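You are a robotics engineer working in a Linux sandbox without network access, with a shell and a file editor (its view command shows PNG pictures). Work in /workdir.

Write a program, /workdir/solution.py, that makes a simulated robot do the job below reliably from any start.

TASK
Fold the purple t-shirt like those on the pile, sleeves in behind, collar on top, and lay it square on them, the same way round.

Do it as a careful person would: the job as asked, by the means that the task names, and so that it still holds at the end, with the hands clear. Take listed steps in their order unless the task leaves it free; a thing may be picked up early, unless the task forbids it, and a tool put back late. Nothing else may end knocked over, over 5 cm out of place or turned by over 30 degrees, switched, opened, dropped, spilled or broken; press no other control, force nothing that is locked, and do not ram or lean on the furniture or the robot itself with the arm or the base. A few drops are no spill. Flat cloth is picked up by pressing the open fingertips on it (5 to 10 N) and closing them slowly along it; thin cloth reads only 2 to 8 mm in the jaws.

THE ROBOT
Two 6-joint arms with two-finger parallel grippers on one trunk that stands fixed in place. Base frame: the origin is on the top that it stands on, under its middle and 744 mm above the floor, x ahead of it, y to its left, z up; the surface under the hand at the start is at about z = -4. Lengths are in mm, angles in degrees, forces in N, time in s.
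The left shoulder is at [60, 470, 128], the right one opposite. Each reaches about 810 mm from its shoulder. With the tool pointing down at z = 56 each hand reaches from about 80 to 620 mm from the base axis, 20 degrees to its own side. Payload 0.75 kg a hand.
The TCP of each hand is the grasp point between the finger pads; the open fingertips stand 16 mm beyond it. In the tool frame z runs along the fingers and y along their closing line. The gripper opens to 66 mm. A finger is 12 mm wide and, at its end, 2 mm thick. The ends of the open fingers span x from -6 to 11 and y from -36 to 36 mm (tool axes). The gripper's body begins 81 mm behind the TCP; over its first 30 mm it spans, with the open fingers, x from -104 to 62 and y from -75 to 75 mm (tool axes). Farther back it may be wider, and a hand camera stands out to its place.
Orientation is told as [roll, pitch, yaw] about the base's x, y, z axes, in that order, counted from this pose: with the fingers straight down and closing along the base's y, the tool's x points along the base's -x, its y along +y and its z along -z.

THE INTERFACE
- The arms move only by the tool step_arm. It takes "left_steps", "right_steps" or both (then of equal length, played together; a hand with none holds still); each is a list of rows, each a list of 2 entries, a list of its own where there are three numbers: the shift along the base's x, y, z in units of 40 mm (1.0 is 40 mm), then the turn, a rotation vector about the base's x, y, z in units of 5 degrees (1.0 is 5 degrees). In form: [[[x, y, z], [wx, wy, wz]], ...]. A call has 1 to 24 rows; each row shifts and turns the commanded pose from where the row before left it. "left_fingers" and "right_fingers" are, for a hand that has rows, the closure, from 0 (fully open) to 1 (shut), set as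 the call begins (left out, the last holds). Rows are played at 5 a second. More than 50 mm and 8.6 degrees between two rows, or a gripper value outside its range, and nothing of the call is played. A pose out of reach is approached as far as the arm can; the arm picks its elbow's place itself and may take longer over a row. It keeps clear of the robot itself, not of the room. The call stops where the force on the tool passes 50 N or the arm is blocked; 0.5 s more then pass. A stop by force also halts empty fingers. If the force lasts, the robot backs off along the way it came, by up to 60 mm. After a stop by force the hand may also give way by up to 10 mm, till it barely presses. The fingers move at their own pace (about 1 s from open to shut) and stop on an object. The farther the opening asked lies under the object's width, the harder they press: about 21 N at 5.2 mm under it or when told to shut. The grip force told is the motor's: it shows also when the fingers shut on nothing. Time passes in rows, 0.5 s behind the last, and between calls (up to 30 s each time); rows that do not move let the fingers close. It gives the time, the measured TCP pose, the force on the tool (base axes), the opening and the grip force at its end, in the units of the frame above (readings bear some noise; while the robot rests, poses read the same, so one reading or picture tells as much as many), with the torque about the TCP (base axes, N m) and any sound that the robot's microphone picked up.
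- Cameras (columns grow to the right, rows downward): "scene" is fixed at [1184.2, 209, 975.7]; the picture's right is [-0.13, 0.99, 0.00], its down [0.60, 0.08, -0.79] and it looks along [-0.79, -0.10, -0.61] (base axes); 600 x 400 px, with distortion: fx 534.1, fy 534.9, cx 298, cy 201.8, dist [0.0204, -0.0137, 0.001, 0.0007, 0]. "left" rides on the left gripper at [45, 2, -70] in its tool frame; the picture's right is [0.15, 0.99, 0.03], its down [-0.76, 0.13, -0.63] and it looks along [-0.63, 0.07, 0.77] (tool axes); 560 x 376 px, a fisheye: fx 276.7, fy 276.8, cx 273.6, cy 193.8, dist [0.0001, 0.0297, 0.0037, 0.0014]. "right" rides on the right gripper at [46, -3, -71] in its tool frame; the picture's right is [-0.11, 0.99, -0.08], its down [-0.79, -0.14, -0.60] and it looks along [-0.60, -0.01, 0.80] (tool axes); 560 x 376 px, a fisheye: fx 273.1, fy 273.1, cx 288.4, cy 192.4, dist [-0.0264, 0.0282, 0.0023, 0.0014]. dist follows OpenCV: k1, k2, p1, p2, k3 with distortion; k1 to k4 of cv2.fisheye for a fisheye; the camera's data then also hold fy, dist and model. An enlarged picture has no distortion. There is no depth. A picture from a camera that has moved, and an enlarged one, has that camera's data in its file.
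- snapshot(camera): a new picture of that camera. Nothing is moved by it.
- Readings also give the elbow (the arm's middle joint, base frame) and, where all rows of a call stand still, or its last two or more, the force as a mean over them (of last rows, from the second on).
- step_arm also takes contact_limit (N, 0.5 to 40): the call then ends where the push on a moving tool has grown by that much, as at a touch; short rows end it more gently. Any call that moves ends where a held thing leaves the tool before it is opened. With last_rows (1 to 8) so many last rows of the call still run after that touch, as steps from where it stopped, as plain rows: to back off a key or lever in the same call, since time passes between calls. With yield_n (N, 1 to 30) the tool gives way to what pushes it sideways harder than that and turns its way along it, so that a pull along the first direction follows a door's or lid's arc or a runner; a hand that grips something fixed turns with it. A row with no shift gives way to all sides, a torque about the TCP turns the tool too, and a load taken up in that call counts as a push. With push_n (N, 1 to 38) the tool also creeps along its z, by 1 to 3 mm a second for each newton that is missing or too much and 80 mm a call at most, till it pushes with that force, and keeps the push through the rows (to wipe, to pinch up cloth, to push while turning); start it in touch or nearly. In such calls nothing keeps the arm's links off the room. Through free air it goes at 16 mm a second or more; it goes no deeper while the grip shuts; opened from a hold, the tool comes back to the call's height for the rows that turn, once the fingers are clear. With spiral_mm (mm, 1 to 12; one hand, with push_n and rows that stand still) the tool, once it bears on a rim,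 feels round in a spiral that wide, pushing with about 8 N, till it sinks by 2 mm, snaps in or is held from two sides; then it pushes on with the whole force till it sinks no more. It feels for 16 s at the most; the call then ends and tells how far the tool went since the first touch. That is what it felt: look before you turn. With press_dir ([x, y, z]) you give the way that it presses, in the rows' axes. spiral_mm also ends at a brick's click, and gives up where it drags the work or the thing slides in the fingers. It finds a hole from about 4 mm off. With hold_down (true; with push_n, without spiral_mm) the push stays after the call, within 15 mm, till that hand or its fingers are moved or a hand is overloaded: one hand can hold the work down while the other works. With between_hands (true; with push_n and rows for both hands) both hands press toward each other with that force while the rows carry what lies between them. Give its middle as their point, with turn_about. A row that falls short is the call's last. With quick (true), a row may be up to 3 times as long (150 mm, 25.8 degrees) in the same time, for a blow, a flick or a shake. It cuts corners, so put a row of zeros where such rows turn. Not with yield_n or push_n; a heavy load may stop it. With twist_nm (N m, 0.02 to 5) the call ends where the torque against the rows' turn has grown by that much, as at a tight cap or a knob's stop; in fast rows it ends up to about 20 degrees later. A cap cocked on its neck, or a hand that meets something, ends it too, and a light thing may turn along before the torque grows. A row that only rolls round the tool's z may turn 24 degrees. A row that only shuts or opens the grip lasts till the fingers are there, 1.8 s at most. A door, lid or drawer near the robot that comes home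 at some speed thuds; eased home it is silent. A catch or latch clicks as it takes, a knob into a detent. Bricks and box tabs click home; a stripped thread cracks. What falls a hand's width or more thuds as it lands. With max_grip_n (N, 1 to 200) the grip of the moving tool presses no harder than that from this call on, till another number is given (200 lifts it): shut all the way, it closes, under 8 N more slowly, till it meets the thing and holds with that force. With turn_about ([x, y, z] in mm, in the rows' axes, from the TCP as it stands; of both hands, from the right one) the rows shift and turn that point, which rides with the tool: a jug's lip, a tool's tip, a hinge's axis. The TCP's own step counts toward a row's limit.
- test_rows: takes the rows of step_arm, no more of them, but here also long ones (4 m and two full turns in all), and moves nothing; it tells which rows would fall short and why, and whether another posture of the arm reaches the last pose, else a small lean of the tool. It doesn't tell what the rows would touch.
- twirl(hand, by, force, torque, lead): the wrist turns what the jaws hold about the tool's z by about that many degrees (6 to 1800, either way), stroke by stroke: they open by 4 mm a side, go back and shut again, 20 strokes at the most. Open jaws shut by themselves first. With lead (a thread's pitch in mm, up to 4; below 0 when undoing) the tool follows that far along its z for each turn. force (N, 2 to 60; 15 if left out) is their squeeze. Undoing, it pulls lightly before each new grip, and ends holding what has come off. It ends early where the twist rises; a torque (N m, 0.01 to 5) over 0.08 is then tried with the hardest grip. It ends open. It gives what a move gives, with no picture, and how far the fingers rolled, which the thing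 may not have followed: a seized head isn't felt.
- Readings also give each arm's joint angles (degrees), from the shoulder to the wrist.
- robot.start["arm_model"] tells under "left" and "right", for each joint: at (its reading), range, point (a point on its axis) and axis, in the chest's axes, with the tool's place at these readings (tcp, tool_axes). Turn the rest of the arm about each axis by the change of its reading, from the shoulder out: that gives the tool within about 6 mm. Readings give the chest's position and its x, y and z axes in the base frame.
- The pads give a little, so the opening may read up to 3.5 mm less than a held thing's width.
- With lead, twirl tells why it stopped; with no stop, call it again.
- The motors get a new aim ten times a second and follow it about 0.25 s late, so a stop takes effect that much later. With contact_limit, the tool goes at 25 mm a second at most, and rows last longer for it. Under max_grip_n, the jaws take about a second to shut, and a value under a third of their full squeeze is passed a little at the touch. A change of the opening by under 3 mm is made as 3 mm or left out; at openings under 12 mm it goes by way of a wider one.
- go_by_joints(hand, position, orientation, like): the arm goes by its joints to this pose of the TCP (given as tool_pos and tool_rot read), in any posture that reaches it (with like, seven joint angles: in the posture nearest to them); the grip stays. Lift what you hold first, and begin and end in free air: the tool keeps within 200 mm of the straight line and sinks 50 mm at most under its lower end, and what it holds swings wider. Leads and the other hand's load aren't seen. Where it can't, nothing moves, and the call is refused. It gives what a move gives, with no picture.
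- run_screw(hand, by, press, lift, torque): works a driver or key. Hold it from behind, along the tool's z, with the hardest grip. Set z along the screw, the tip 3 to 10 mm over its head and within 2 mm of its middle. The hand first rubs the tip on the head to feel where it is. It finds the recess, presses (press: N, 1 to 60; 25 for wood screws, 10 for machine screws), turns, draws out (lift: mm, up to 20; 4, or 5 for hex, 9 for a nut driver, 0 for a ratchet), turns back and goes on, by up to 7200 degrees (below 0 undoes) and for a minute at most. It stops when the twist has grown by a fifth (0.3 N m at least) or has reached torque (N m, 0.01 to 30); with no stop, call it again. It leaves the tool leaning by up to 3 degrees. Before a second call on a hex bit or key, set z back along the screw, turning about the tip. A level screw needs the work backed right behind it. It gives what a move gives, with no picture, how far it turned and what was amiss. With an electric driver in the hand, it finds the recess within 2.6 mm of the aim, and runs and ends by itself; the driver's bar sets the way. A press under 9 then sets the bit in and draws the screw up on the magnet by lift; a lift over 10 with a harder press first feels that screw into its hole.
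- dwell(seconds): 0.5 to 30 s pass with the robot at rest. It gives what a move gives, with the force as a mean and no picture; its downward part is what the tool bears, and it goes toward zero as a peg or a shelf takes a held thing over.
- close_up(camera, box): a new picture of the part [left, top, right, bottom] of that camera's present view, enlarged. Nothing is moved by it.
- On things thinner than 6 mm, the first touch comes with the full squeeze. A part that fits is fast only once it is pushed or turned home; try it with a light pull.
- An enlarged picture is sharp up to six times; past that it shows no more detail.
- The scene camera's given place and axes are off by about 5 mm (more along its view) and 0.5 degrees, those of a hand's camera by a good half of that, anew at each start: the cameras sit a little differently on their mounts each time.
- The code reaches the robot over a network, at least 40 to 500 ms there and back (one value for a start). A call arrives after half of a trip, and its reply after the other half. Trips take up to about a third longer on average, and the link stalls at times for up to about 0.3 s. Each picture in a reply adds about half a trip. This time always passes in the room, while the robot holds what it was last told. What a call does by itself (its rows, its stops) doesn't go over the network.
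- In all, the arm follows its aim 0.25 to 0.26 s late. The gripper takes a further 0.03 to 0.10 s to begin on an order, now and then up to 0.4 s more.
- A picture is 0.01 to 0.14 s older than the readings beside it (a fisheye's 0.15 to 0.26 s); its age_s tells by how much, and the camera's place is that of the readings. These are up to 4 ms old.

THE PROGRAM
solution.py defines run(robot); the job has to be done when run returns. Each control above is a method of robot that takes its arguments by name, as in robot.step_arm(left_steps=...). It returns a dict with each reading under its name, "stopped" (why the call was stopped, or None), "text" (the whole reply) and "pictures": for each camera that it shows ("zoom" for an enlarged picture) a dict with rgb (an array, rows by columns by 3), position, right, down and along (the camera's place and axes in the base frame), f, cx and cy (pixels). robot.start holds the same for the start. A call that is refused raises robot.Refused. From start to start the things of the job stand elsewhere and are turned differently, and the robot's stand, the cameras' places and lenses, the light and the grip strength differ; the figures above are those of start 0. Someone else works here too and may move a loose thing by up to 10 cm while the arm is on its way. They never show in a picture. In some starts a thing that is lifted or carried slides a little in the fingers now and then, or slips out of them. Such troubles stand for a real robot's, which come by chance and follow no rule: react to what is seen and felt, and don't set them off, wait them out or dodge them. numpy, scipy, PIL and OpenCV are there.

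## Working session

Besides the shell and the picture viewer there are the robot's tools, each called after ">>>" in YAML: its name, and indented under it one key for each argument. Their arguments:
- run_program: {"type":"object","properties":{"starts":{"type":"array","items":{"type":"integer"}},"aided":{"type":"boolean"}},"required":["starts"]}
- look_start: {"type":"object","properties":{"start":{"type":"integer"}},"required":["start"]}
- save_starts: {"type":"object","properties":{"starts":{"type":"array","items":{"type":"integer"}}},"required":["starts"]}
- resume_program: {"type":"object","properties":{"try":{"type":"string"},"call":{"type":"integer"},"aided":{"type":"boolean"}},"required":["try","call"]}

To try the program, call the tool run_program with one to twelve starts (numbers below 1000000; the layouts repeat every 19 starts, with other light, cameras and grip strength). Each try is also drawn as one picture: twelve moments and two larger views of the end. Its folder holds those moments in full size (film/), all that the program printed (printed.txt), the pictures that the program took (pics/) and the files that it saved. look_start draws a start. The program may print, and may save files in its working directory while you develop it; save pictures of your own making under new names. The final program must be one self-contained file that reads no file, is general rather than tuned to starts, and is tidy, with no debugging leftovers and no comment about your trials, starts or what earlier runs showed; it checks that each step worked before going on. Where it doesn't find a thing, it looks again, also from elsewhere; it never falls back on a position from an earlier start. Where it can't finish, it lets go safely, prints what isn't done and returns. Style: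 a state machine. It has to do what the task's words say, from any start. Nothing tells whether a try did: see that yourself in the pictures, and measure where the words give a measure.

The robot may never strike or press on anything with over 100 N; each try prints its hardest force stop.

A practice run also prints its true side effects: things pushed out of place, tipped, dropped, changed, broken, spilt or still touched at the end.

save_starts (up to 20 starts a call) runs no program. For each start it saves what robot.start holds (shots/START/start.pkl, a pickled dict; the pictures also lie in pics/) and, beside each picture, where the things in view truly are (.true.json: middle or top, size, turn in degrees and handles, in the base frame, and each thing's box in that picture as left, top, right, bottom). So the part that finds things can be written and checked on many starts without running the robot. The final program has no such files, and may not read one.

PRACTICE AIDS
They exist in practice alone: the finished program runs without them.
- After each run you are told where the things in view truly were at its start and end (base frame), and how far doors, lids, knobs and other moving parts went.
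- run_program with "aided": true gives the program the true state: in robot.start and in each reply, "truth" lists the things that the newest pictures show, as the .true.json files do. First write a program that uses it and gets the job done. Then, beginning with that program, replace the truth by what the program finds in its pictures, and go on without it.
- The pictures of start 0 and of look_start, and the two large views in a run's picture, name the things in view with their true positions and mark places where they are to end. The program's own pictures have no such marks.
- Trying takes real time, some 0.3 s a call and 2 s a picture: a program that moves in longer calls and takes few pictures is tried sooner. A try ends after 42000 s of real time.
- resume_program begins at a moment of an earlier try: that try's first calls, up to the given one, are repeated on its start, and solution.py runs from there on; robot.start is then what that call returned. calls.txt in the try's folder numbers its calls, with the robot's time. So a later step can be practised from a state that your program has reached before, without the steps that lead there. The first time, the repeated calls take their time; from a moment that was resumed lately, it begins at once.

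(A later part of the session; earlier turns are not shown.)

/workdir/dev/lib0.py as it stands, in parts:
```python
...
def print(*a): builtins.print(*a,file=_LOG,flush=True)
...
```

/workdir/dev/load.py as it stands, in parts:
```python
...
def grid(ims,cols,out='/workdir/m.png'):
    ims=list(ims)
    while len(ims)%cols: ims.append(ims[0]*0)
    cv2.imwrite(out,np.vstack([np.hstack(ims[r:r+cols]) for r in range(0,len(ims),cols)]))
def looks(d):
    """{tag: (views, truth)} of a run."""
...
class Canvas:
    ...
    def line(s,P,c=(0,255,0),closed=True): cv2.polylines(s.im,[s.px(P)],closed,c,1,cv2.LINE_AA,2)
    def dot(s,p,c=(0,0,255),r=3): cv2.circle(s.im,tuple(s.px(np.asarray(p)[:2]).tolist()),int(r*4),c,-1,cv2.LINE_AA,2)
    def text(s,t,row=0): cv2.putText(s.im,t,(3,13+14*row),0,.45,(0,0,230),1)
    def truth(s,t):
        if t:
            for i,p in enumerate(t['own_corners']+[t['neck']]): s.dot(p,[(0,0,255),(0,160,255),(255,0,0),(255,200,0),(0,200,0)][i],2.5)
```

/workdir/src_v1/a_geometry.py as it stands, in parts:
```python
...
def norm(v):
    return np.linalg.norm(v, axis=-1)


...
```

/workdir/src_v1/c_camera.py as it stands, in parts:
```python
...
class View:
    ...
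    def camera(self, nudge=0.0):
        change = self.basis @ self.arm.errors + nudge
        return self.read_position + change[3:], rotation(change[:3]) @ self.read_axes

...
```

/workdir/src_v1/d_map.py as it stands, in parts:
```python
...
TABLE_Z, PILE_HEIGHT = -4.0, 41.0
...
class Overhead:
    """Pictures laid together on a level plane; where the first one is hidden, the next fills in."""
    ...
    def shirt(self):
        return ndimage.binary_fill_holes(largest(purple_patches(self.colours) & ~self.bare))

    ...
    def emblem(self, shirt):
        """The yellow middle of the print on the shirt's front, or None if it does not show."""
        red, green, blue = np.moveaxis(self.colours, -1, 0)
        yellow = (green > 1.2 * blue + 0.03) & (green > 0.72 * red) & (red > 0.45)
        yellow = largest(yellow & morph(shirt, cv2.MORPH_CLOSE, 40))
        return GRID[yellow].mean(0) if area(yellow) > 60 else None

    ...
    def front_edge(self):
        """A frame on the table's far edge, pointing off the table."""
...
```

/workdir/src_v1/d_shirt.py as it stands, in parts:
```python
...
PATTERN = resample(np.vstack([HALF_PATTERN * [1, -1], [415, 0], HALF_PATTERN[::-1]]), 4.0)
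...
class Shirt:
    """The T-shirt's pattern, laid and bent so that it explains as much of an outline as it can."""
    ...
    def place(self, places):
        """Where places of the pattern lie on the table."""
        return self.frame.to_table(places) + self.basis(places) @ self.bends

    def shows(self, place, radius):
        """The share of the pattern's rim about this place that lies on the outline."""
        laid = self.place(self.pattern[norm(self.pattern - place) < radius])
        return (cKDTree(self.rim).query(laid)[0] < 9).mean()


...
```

```bash
cd /workdir; grep -h -E 'SETBACK|REFUSED' runs/011*/log.txt | cut -c1-100 | sort | uniq -c; for c in 0 1 2 3 4 5 6 7 8 9; do echo "CLOSE $c: $(grep -h "^CLOSE $c" runs/011*/log.txt | sed 's/.*> //' | tr '\n' ';')"; done; grep -h ^FIX runs/011*/log.txt | sort | cut -c5- | tr '\n' ';'
```

```text
      2 SETBACK stopped in row 1 (left hand): the held thing left the tool; the commanded pose is now the me
      3 SETBACK stopped in row 1 (right hand): the held thing left the tool; the commanded pose is now the m
      1 SETBACK stopped in row 5 (right hand): the arm was blocked (hand on the other arm); the commanded po
      1 SETBACK stopped in row 7 (left hand): the arm was blocked (hand on the other arm); the commanded pos
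CLOSE 0: 4.8/6 5.2/7 (5.6s);6.2/7 6.4/10 (5.6s);5.3/5 3.8/33 (5.9s);5.6/15 4.0/7 (5.6s);4.6/33 3.4/33 (2.6s);4.5/7 4.5/6 (5.6s);4.7/6 4.3/8 (5.7s);4.8/4 3.8/26 (5.5s);
CLOSE 1: 3.6/20 4.0/19 (2.9s);6.2/22 6.2/18 (3.7s);4.7/20 3.7/20 (2.2s);3.8/20 3.8/20 (2.5s);3.9/20 3.5/16 (2.1s);
CLOSE 2: 3.6/21 8.5/12 (1.5s);0.0/9 3.2/11 (0.8s);6.6/5 6.6/6 (0.9s);4.8/6 3.1/32 (1.3s);6.2/6 7.8/19 (1.3s);4.2/12 3.8/33 (0.8s);6.4/5 3.8/8 (0.8s);3.5/21 7.4/14 (1.4s);4.2/26 7.7/25 (1.3s);
CLOSE 3: 7.1/8 6.6/9 (5.8s);4.1/8 5.6/23 (5.7s);4.0/21 4.3/21 (1.6s);5.7/24 3.4/7 (5.6s);3.8/27 4.5/7 (5.6s);3.5/21 4.3/21 (1.5s);5.1/25 4.2/26 (1.4s);
CLOSE 4: 4.6/34 4.9/33 (1.8s);4.5/9 4.5/8 (5.6s);
CLOSE 5: 4.8/21 5.0/14 (1.6s);6.0/4 4.0/4 (5.7s);2.2/33 2.7/32 (1.2s);3.1/14 2.8/21 (2.0s);5.3/33 2.3/33 (1.7s);5.8/3 5.8/4 (5.6s);7.4/5 7.0/3 (5.6s);
CLOSE 6: 4.8/14 5.2/14 (2.4s);6.4/4 5.6/21 (5.6s);6.6/25 6.6/18 (5.7s);5.9/22 4.8/33 (2.2s);5.3/21 4.9/33 (2.9s);4.0/12 7.4/20 (2.2s);3.0/29 4.2/32 (2.8s);4.5/8 5.8/17 (5.6s);7.4/8 7.0/10 (5.7s);5.4/6 5.8/18 (5.5s);
CLOSE 7: 5.0/4 4.1/21 (7.2s);4.4/6 4.8/31 (7.0s);6.2/11 4.3/11 (7.1s);3.6/33 5.0/7 (7.0s);8.4/13 3.8/34 (7.3s);6.8/9 4.0/21 (7.0s);4.6/10 3.8/32 (7.0s);5.9/4 6.2/4 (7.1s);3.5/26 4.8/8 (7.0s);
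CLOSE 8: 5.6/8 6.8/22 (5.6s);5.1/32 5.9/7 (5.7s);3.4/9 3.4/34 (5.9s);5.7/6 3.8/32 (5.6s);6.6/5 5.1/4 (5.7s);3.8/26 3.8/26 (2.2s);
CLOSE 9: 7.6/3 6.2/6 (7.2s);4.7/33 4.3/34 (3.7s);3.5/33 6.4/6 (7.0s);8.4/28 4.6/6 (7.3s);3.4/21 4.7/15 (3.8s);4.6/11 4.9/33 (7.0s);4.2/10 4.2/10 (7.0s);7.0/5 6.4/18 (7.1s);
0 0 4.8/6 5.2/7 > 4.8/6 5.2/7 (1.2s);0 2 0.0/9 3.2/11 > 0.0/9 3.2/11 (1.3s);0 2 3.6/21 8.5/12 > 3.6/21 8.5/11 (1.4s);0 2 6.6/5 6.6/6 > 6.6/5 6.6/6 (1.4s);0 3 3.6/14 5.6/24 > 3.6/15 5.6/23 (1.2s);0 3 3.8/27 4.5/7 > 3.8/26 4.5/7 (1.2s);0 3 5.7/24 3.4/7 > 5.7/25 3.4/7 (1.2s);0 4 4.5/9 4.5/8 > 4.5/9 4.5/8 (1.2s);0 5 3.1/14 2.8/21 > 3.1/15 2.8/21 (1.3s);0 6 4.5/8 5.8/17 > 4.5/9 5.8/16 (1.2s);0 6 5.0/3 7.8/15 > 5.0/3 7.8/15 (1.2s);0 6 6.4/4 5.6/21 > 6.4/5 5.6/21 (1.2s);0 6 7.4/8 7.0/10 > 7.4/8 7.0/11 (1.2s);0 7 3.5/21 5.5/4 > 3.5/21 5.5/4 (1.3s);0 7 4.4/6 4.8/31 > 4.4/5 4.8/32 (1.2s);0 7 4.6/10 3.8/32 > 4.6/9 3.8/33 (1.1s);0 7 5.0/4 4.1/21 > 5.0/5 4.1/22 (1.4s);0 8 5.6/8 6.8/22 > 5.6/8 6.8/22 (6.1s);0 8 6.6/5 5.1/4 > 6.6/5 5.1/5 (6.0s);1 0 4.5/7 4.5/6 > 3.5/16 3.8/14 (1.8s);1 0 4.8/4 3.8/26 > 3.2/16 4.2/16 (1.7s);1 0 4.8/6 5.2/7 > 3.6/17 3.6/17 (1.7s);1 0 5.3/5 3.8/33 > 3.4/17 4.2/18 (2.0s);1 0 5.6/15 4.0/7 > 5.6/16 3.1/21 (1.2s);1 0 6.2/7 6.4/10 > 4.6/17 5.6/18 (1.8s);1 2 3.5/21 7.4/14 > 3.5/21 7.0/18 (1.2s);1 2 4.8/6 3.1/32 > 3.5/16 3.5/18 (1.8s);1 3 7.1/8 6.6/9 > 6.2/16 5.5/17 (1.5s);1 4 4.5/9 4.5/8 > 3.8/16 3.8/16 (1.1s);1 5 3.1/14 2.8/21 > 3.1/14 2.8/21 (1.3s);1 5 3.5/4 3.2/5 > 2.6/16 2.2/16 (1.7s);1 5 6.0/4 4.0/4 > 3.6/16 0.0/18 (1.7s);1 5 6.2/5 4.3/21 > 4.8/18 4.3/21 (1.4s);1 6 4.8/14 5.2/14 > 4.8/12 5.2/14 (1.4s);1 6 5.4/6 5.8/18 > 4.5/15 5.8/18 (1.7s);1 6 6.4/5 5.6/21 > 4.8/17 5.6/17 (1.7s);1 6 7.4/8 7.0/11 > 5.5/18 6.2/16 (1.2s);1 7 4.7/33 4.3/11 > 5.1/18 3.9/18 (1.4s);1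 7 4.8/5 3.8/26 > 3.8/16 4.2/16 (1.2s);1 7 6.8/9 4.0/21 > 5.3/16 4.0/21 (1.3s);1 8 3.4/9 3.4/34 > 3.0/17 3.4/17 (1.5s);1 8 5.6/8 6.8/22 > 4.8/17 6.8/21 (1.7s);1 9 3.4/21 4.7/15 > 3.4/21 4.7/15 (1.2s);1 9 3.5/33 6.4/6 > 3.8/18 3.5/17 (1.8s);1 9 4.2/10 4.2/10 > 3.8/15 3.5/16 (1.2s);1 9 4.6/9 4.9/33 > 4.2/18 5.3/18 (1.1s);1 9 8.4/28 4.6/6 > 9.1/19 3.8/18 (2.1s);2 0 3.5/16 3.8/14 > 13.4/0 12.5/0 (6.4s) > 3.5/17 3.8/16 (2.4s);2 0 4.3/5 3.9/8 > 13.3/0 12.9/0 (5.6s) > 4.3/5 3.5/21 (6.5s);2 2 4.2/12 3.8/33 > 12.9/0 12.5/0 (0.9s) > 3.4/33 3.8/33 (1.8s);2 2 6.2/6 7.8/19 > 12.7/0 13.9/3 (1.2s) > 4.3/20 8.7/10 (6.4s);2 2 6.4/5 3.8/8 > 12.8/0 12.8/0 (1.0s) > 4.8/8 4.8/3 (6.4s);2 3 3.8/26 4.5/7 > 12.8/0 13.1/0 (1.0s) > 4.2/26 4.5/7 (6.4s);2 3 4.1/8 5.6/23 > 12.9/0 13.3/2 (1.8s) > 3.6/14 5.6/24 (6.5s);2 5 4.8/21 5.0/14 > 13.0/1 12.6/0 (2.0s) > 6.2/5 4.3/21 (6.6s);2 5 5.8/3 5.8/4 > 12.5/0 12.2/0 (1.0s) > 3.5/4 3.2/5 (6.5s);2 6 4.0/12 7.4/20 > 13.0/0 13.6/2 (1.1s) > 5.0/3 7.8/15 (6.4s);2 6 4.8/12 5.2/14 > 13.0/0 12.9/0 (2.5s) > 4.6/21 4.8/21 (2.2s);2 7 3.5/26 4.8/8 > 13.4/0 12.8/0 (1.3s) > 4.8/5 3.8/26 (6.3s);2 7 3.6/33 5.0/7 > 13.7/0 12.9/0 (1.7s) > 4.8/9 3.8/33 (6.5s);2 7 4.6/9 3.8/33 > 13.3/0 12.5/0 (1.0s) > 4.6/10 3.8/33 (6.4s);2 7 5.0/5 4.1/22 > 12.6/0 12.7/0 (1.8s) > 5.0/4 4.2/21 (6.6s);2 7 8.0/12 3.4/33 > 12.9/0 10.6/0 (2.1s) > 7.2/11 4.6/4 (6.6s);2 8 5.1/33 5.5/6 > 12.9/0 13.7/0 (6.1s) > 4.7/33 5.5/7 (6.5s);2 8 6.6/5 5.1/5 > 12.5/0 12.9/0 (1.0s) > 3.5/21 5.5/4 (6.5s);2 9 3.4/21 4.7/15 > 12.7/0 13.0/0 (1.9s) > 3.4/21 4.3/21 (2.0s);2 9 7.0/5 6.4/18 > 12.5/0 13.1/0 (0.9s) > 3.5/26 6.4/17 (2.3s);2 9 7.6/3 6.2/6 > 12.5/0 13.0/0 (1.9s) > 5.3/5 4.9/21 (6.6s);3 0 4.7/6 4.3/8 > 4.3/5 3.9/8;3 2 0.0/9 3.2/11 > 0.0/8 3.2/10;3 2 3.6/21 8.5/11 > 3.6/21 7.6/9;3 2 4.3/20 8.7/10 > 4.3/21 8.4/10;3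 2 4.8/8 4.8/3 > 4.2/6 4.5/3;3 2 6.6/5 6.6/6 > 3.5/33 3.1/33;3 3 5.7/25 3.4/7 > 5.3/24 2.7/3;3 5 7.4/5 7.0/3 > 3.2/26 3.5/26;3 6 4.5/9 5.8/16 > 4.2/9 5.8/17;3 7 4.4/5 4.8/32 > 4.4/4 4.4/31;3 7 4.8/9 3.8/33 > 4.6/10 3.8/33;3 7 5.9/4 6.2/4 > 3.5/21 5.5/4;3 7 6.2/11 4.3/11 > 4.7/33 4.3/11;3 7 8.4/13 3.8/34 > 8.0/12 3.4/33;3 8 5.1/32 5.9/7 > 5.1/33 5.5/6;3 8 5.7/6 3.8/32 > 3.4/33 3.8/33;3 9 4.6/11 4.9/33 > 4.6/9 4.9/33;3 9 5.3/5 4.9/21 > 4.3/3 4.8/21;
```

```bash
cd /workdir && grep -h -B2 'SETBACK.*blocked' runs/011*/log.txt | cut -c1-200; grep -l blocked runs/011*/log.txt; grep -B6 -A6 'SETBACK an arm' runs/010_start14/log.txt | cut -c1-250; cd dev; python - <<'E'
from load import *
L=looks('/workdir/runs/010_start14'); ims=[]
for v in L['05fold_first_side'][0]:
    print(v.arm.name,v.camera()[0],v.camera()[1][:,2]*100); ims.append(v.picture['rgb'][...,::-1])
grid(ims,2)
E
```

```text
#61 set_fingers w762 t101.0 L [146, -19, 10] F[0.8, 1.6, 3.0] g42.9/0 R [266, -206, 16] F[0.0, -1.1, 2.3] g42.5/0 
#62 _run_code<_run_module_as_main w779 t103.0 L [212, -45, 25] F[-1.5, 3.2, -2.4] g43.3/0 R [221, -248, 24] F[-1.7, -1.5, -2.0] g42.9/0 EXTRA ['stops so far: 1', 'stopped in row 7 (left hand): the arm
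SETBACK stopped in row 7 (left hand): the arm was blocked (hand on the other arm); the commanded pose is now the measured one
#63 set_fingers w787 t103.9 L [212, -45, 25] F[-0.3, -0.9, -0.6] g43.3/0 R [221, -248, 25] F[-1.3, -2.2, -2.9] g42.9/0 EXTRA ['stops so far: 1']
#64 _run_code<_run_module_as_main w798 t105.5 L [209, -15, 28] F[3.3, 16.5, 0.3] g26.1/0 R [206, -245, 33] F[-7.0, -10.3, 2.4] g25.7/0 EXTRA ['stops so far: 2', 'stopped in row 5 (right hand): the arm
SETBACK stopped in row 5 (right hand): the arm was blocked (hand on the other arm); the commanded pose is now the measured one
runs/011_start18/log.txt
   TROUBLE [0, 0, 0, 0, 0, 0, 1] {'right': array([ 179.6, -296.7,   18. ,   85.3,  -13.9,    8. ]), 'left': array([  68. , -287.6,   18. ,  -94.7,  -14.5,  -54.1])}
#116 _m<swing<halve w1742 t200.9 L [75, -260, 73] F[-0.8, 8.3, 0.9] g3.2/25 R [182, -292, 78] F[-1.0, 1.2, 2.5] g2.6/26 
#117 _m<swing<halve w1752 t202.1 L [74, -277, 32] F[-1.4, 10.9, 3.3] g3.2/25 R [180, -306, 32] F[-1.1, 0.8, 2.7] g2.6/25 
   TROUBLE [1] {'right': array([ 179.6, -296.7,   18. ,   85.3,  -13.9,    8. ]), 'left': array([  68. , -287.6,   18. ,  -94.7,  -14.5,  -54.1])}
#118 _m<set_fingers<let_go w1765 t203.4 L [69, -276, 30] F[-2.0, 8.3, 3.7] g34.2/0 R [180, -306, 32] F[-0.4, -0.4, 1.6] g33.6/0 
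#119 _m<let_go<swing w1782 t205.1 L [76, -240, 89] F[0.5, -0.6, -2.5] g34.2/0 R [191, -310, 136] F[-0.3, 0.3, -3.2] g33.6/0 
SETBACK an arm fell short of its pose
#120 _m<set_fingers<let_go w1785 t206.2 L [76, -241, 95] F[0.6, -2.0, -1.8] g43.2/0 R [191, -309, 137] F[0.0, 0.9, -3.3] g42.6/0 
#121 _m<let_go w1786 t207.9 L [84, -214, 201] F[1.6, -11.4, 2.0] g43.2/0 R [197, -305, 251] F[-0.1, -0.6, -3.3] g42.6/0 
STATE inspect
#122 _m<survey<survey<look w1788 t211.6 L [290, 292, 557] F[-1.5, -1.1, -2.3] g66.1/0 R [146, -74, 510] F[-0.2, -4.4, -4.7] g65.8/0 
SETBACK an arm fell short of its pose
#123 _m<set_fingers<let_go w1789 t212.9 L [289, 292, 561] F[1.5, -3.7, 6.1] g42.9/0 R [146, -72, 512] F[-0.6, -3.9, -5.4] g42.6/0 
#124 _m<let_go w1790 t214.8 L [257, 310, 651] F[0.8, 0.2, -3.8] g42.9/0 R [140, -95, 592] F[0.3, -0.3, -2.3] g42.6/0 
STATE inspect
#125 _m<survey<survey<look w1793 t218.9 L [280, 301, 523] F[-0.5, -0.4, 1.9] g66.1/0 R [148, -72, 508] F[0.0, -1.3, -0.7] g65.8/0 
#128 _m<go_outward<stand_by<look w1796 t222.5 L [270, 236, 328] F[0.4, -0.8, 1.8] g66.1/0 R [286, -240, 313] F[0.2, 1.1, 2.1] g65.8/0 
LOOK setback 30608.0 {'own_corners': [[126.0, -245.0, 20.0], [165.0, -359.0, 0.0], [194.0, -185.0, 12.0], [218.0, -172.0, 9.0]], 'neck': [118.0, -246.0, -5.0], 'top_z': 40.0, 'lies_open': 0.24}
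left [271.8 335.7 598.4] [  6.  -37.4 -92.5]
right [ 203.2 -113.8  602.1] [ -3.9  45.1 -89.1]
```

View /workdir/m.png

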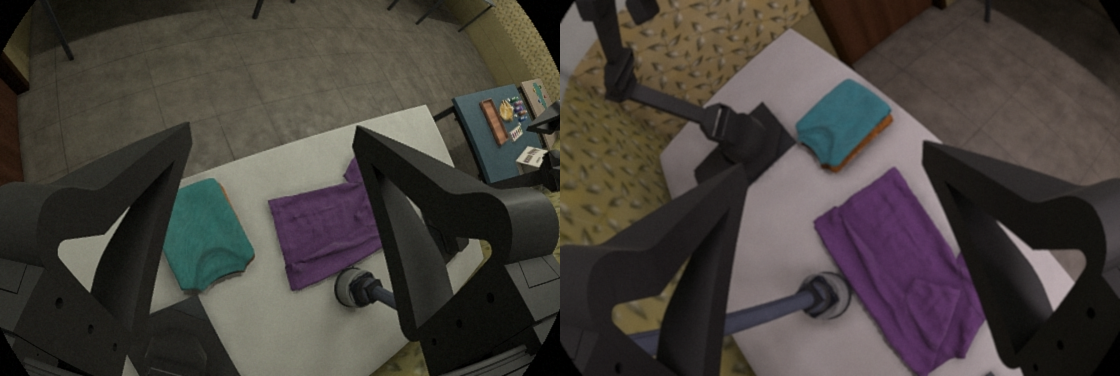

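```bash
cd /workdir/dev && cat f1.py; cat > f3.py <<'E'
from load import *
ims=[]
for a in sys.argv[3:]:
    d,tags=a.split(':'); L=looks('/workdir/runs/'+d.replace('_','_start'))
    for t in tags.split(','):
        tag=[k for k in L if k.startswith('%02d'%int(t))][0]; V,T=L[tag]
        V.sort(key=lambda v:norm(v.camera()[0][:2]-np.array(T['neck'][:2])))
        O=Overhead(V,TABLE_Z+4); C=Canvas(O,float(sys.argv[2]),(20,560),(-400,400)); m=O.shirt()
        S=Shirt(m,O.emblem(m),O.front_edge()); C.line(S.place(PATTERN)); C.truth(T)
        far=np.sign(S.frame.across[0]); P=np.array([[12,90*far],[396,90*far]])
        for p in S.place(P): C.dot(p,(0,255,255))
        C.text(d+' '+tag+' %d %.2f %.2f L%d'%(S.score,S.shows(P[0],80),S.shows(P[1],70),norm(np.subtract(*S.place(P))))); ims.append(C.im)
grid(ims,int(sys.argv[1]))
E
python f3.py 4 0.52 010_4:2,4,5 010_9:2,5 010_20:2,3,4 010_12:2,4 010_13:2,4 010_2:2,3,5 010_14:2
```

```text
exec(open('/workdir/dev/load.py').read())
import time
ims=[]
for d in sorted(glob.glob(f'/workdir/runs/{sys.argv[1]}_start*')):
    for tag,(V,t) in looks(d).items():
        if tag not in sys.argv[2:]: continue
        V=sorted(V,key=lambda v:abs(v.read_position[1]))
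        t0=time.time(); O=Overhead(V,2); m=O.shirt(); e=O.emblem(m); E=O.front_edge(); S=Shirt(m,e,E)
        cy=GRID[m].mean(0)[1]; C=Canvas(O,.62,(30,580),(cy-300,cy+300)); C.line(S.rim,(255,255,0)); C.line(S.place(PATTERN)); C.truth(t); C.line(E.to_table([[0,-500],[0,500]]),(0,0,255))
        if e is not None: C.dot(e,(0,0,0),2)
        C.text('%s %s %.2f s%.0f %.1fs'%(d.split('start')[1],tag,area(m)/FLAT_AREA,S.score,time.time()-t0)); ims.append(C.im)
grid(ims,5)
```

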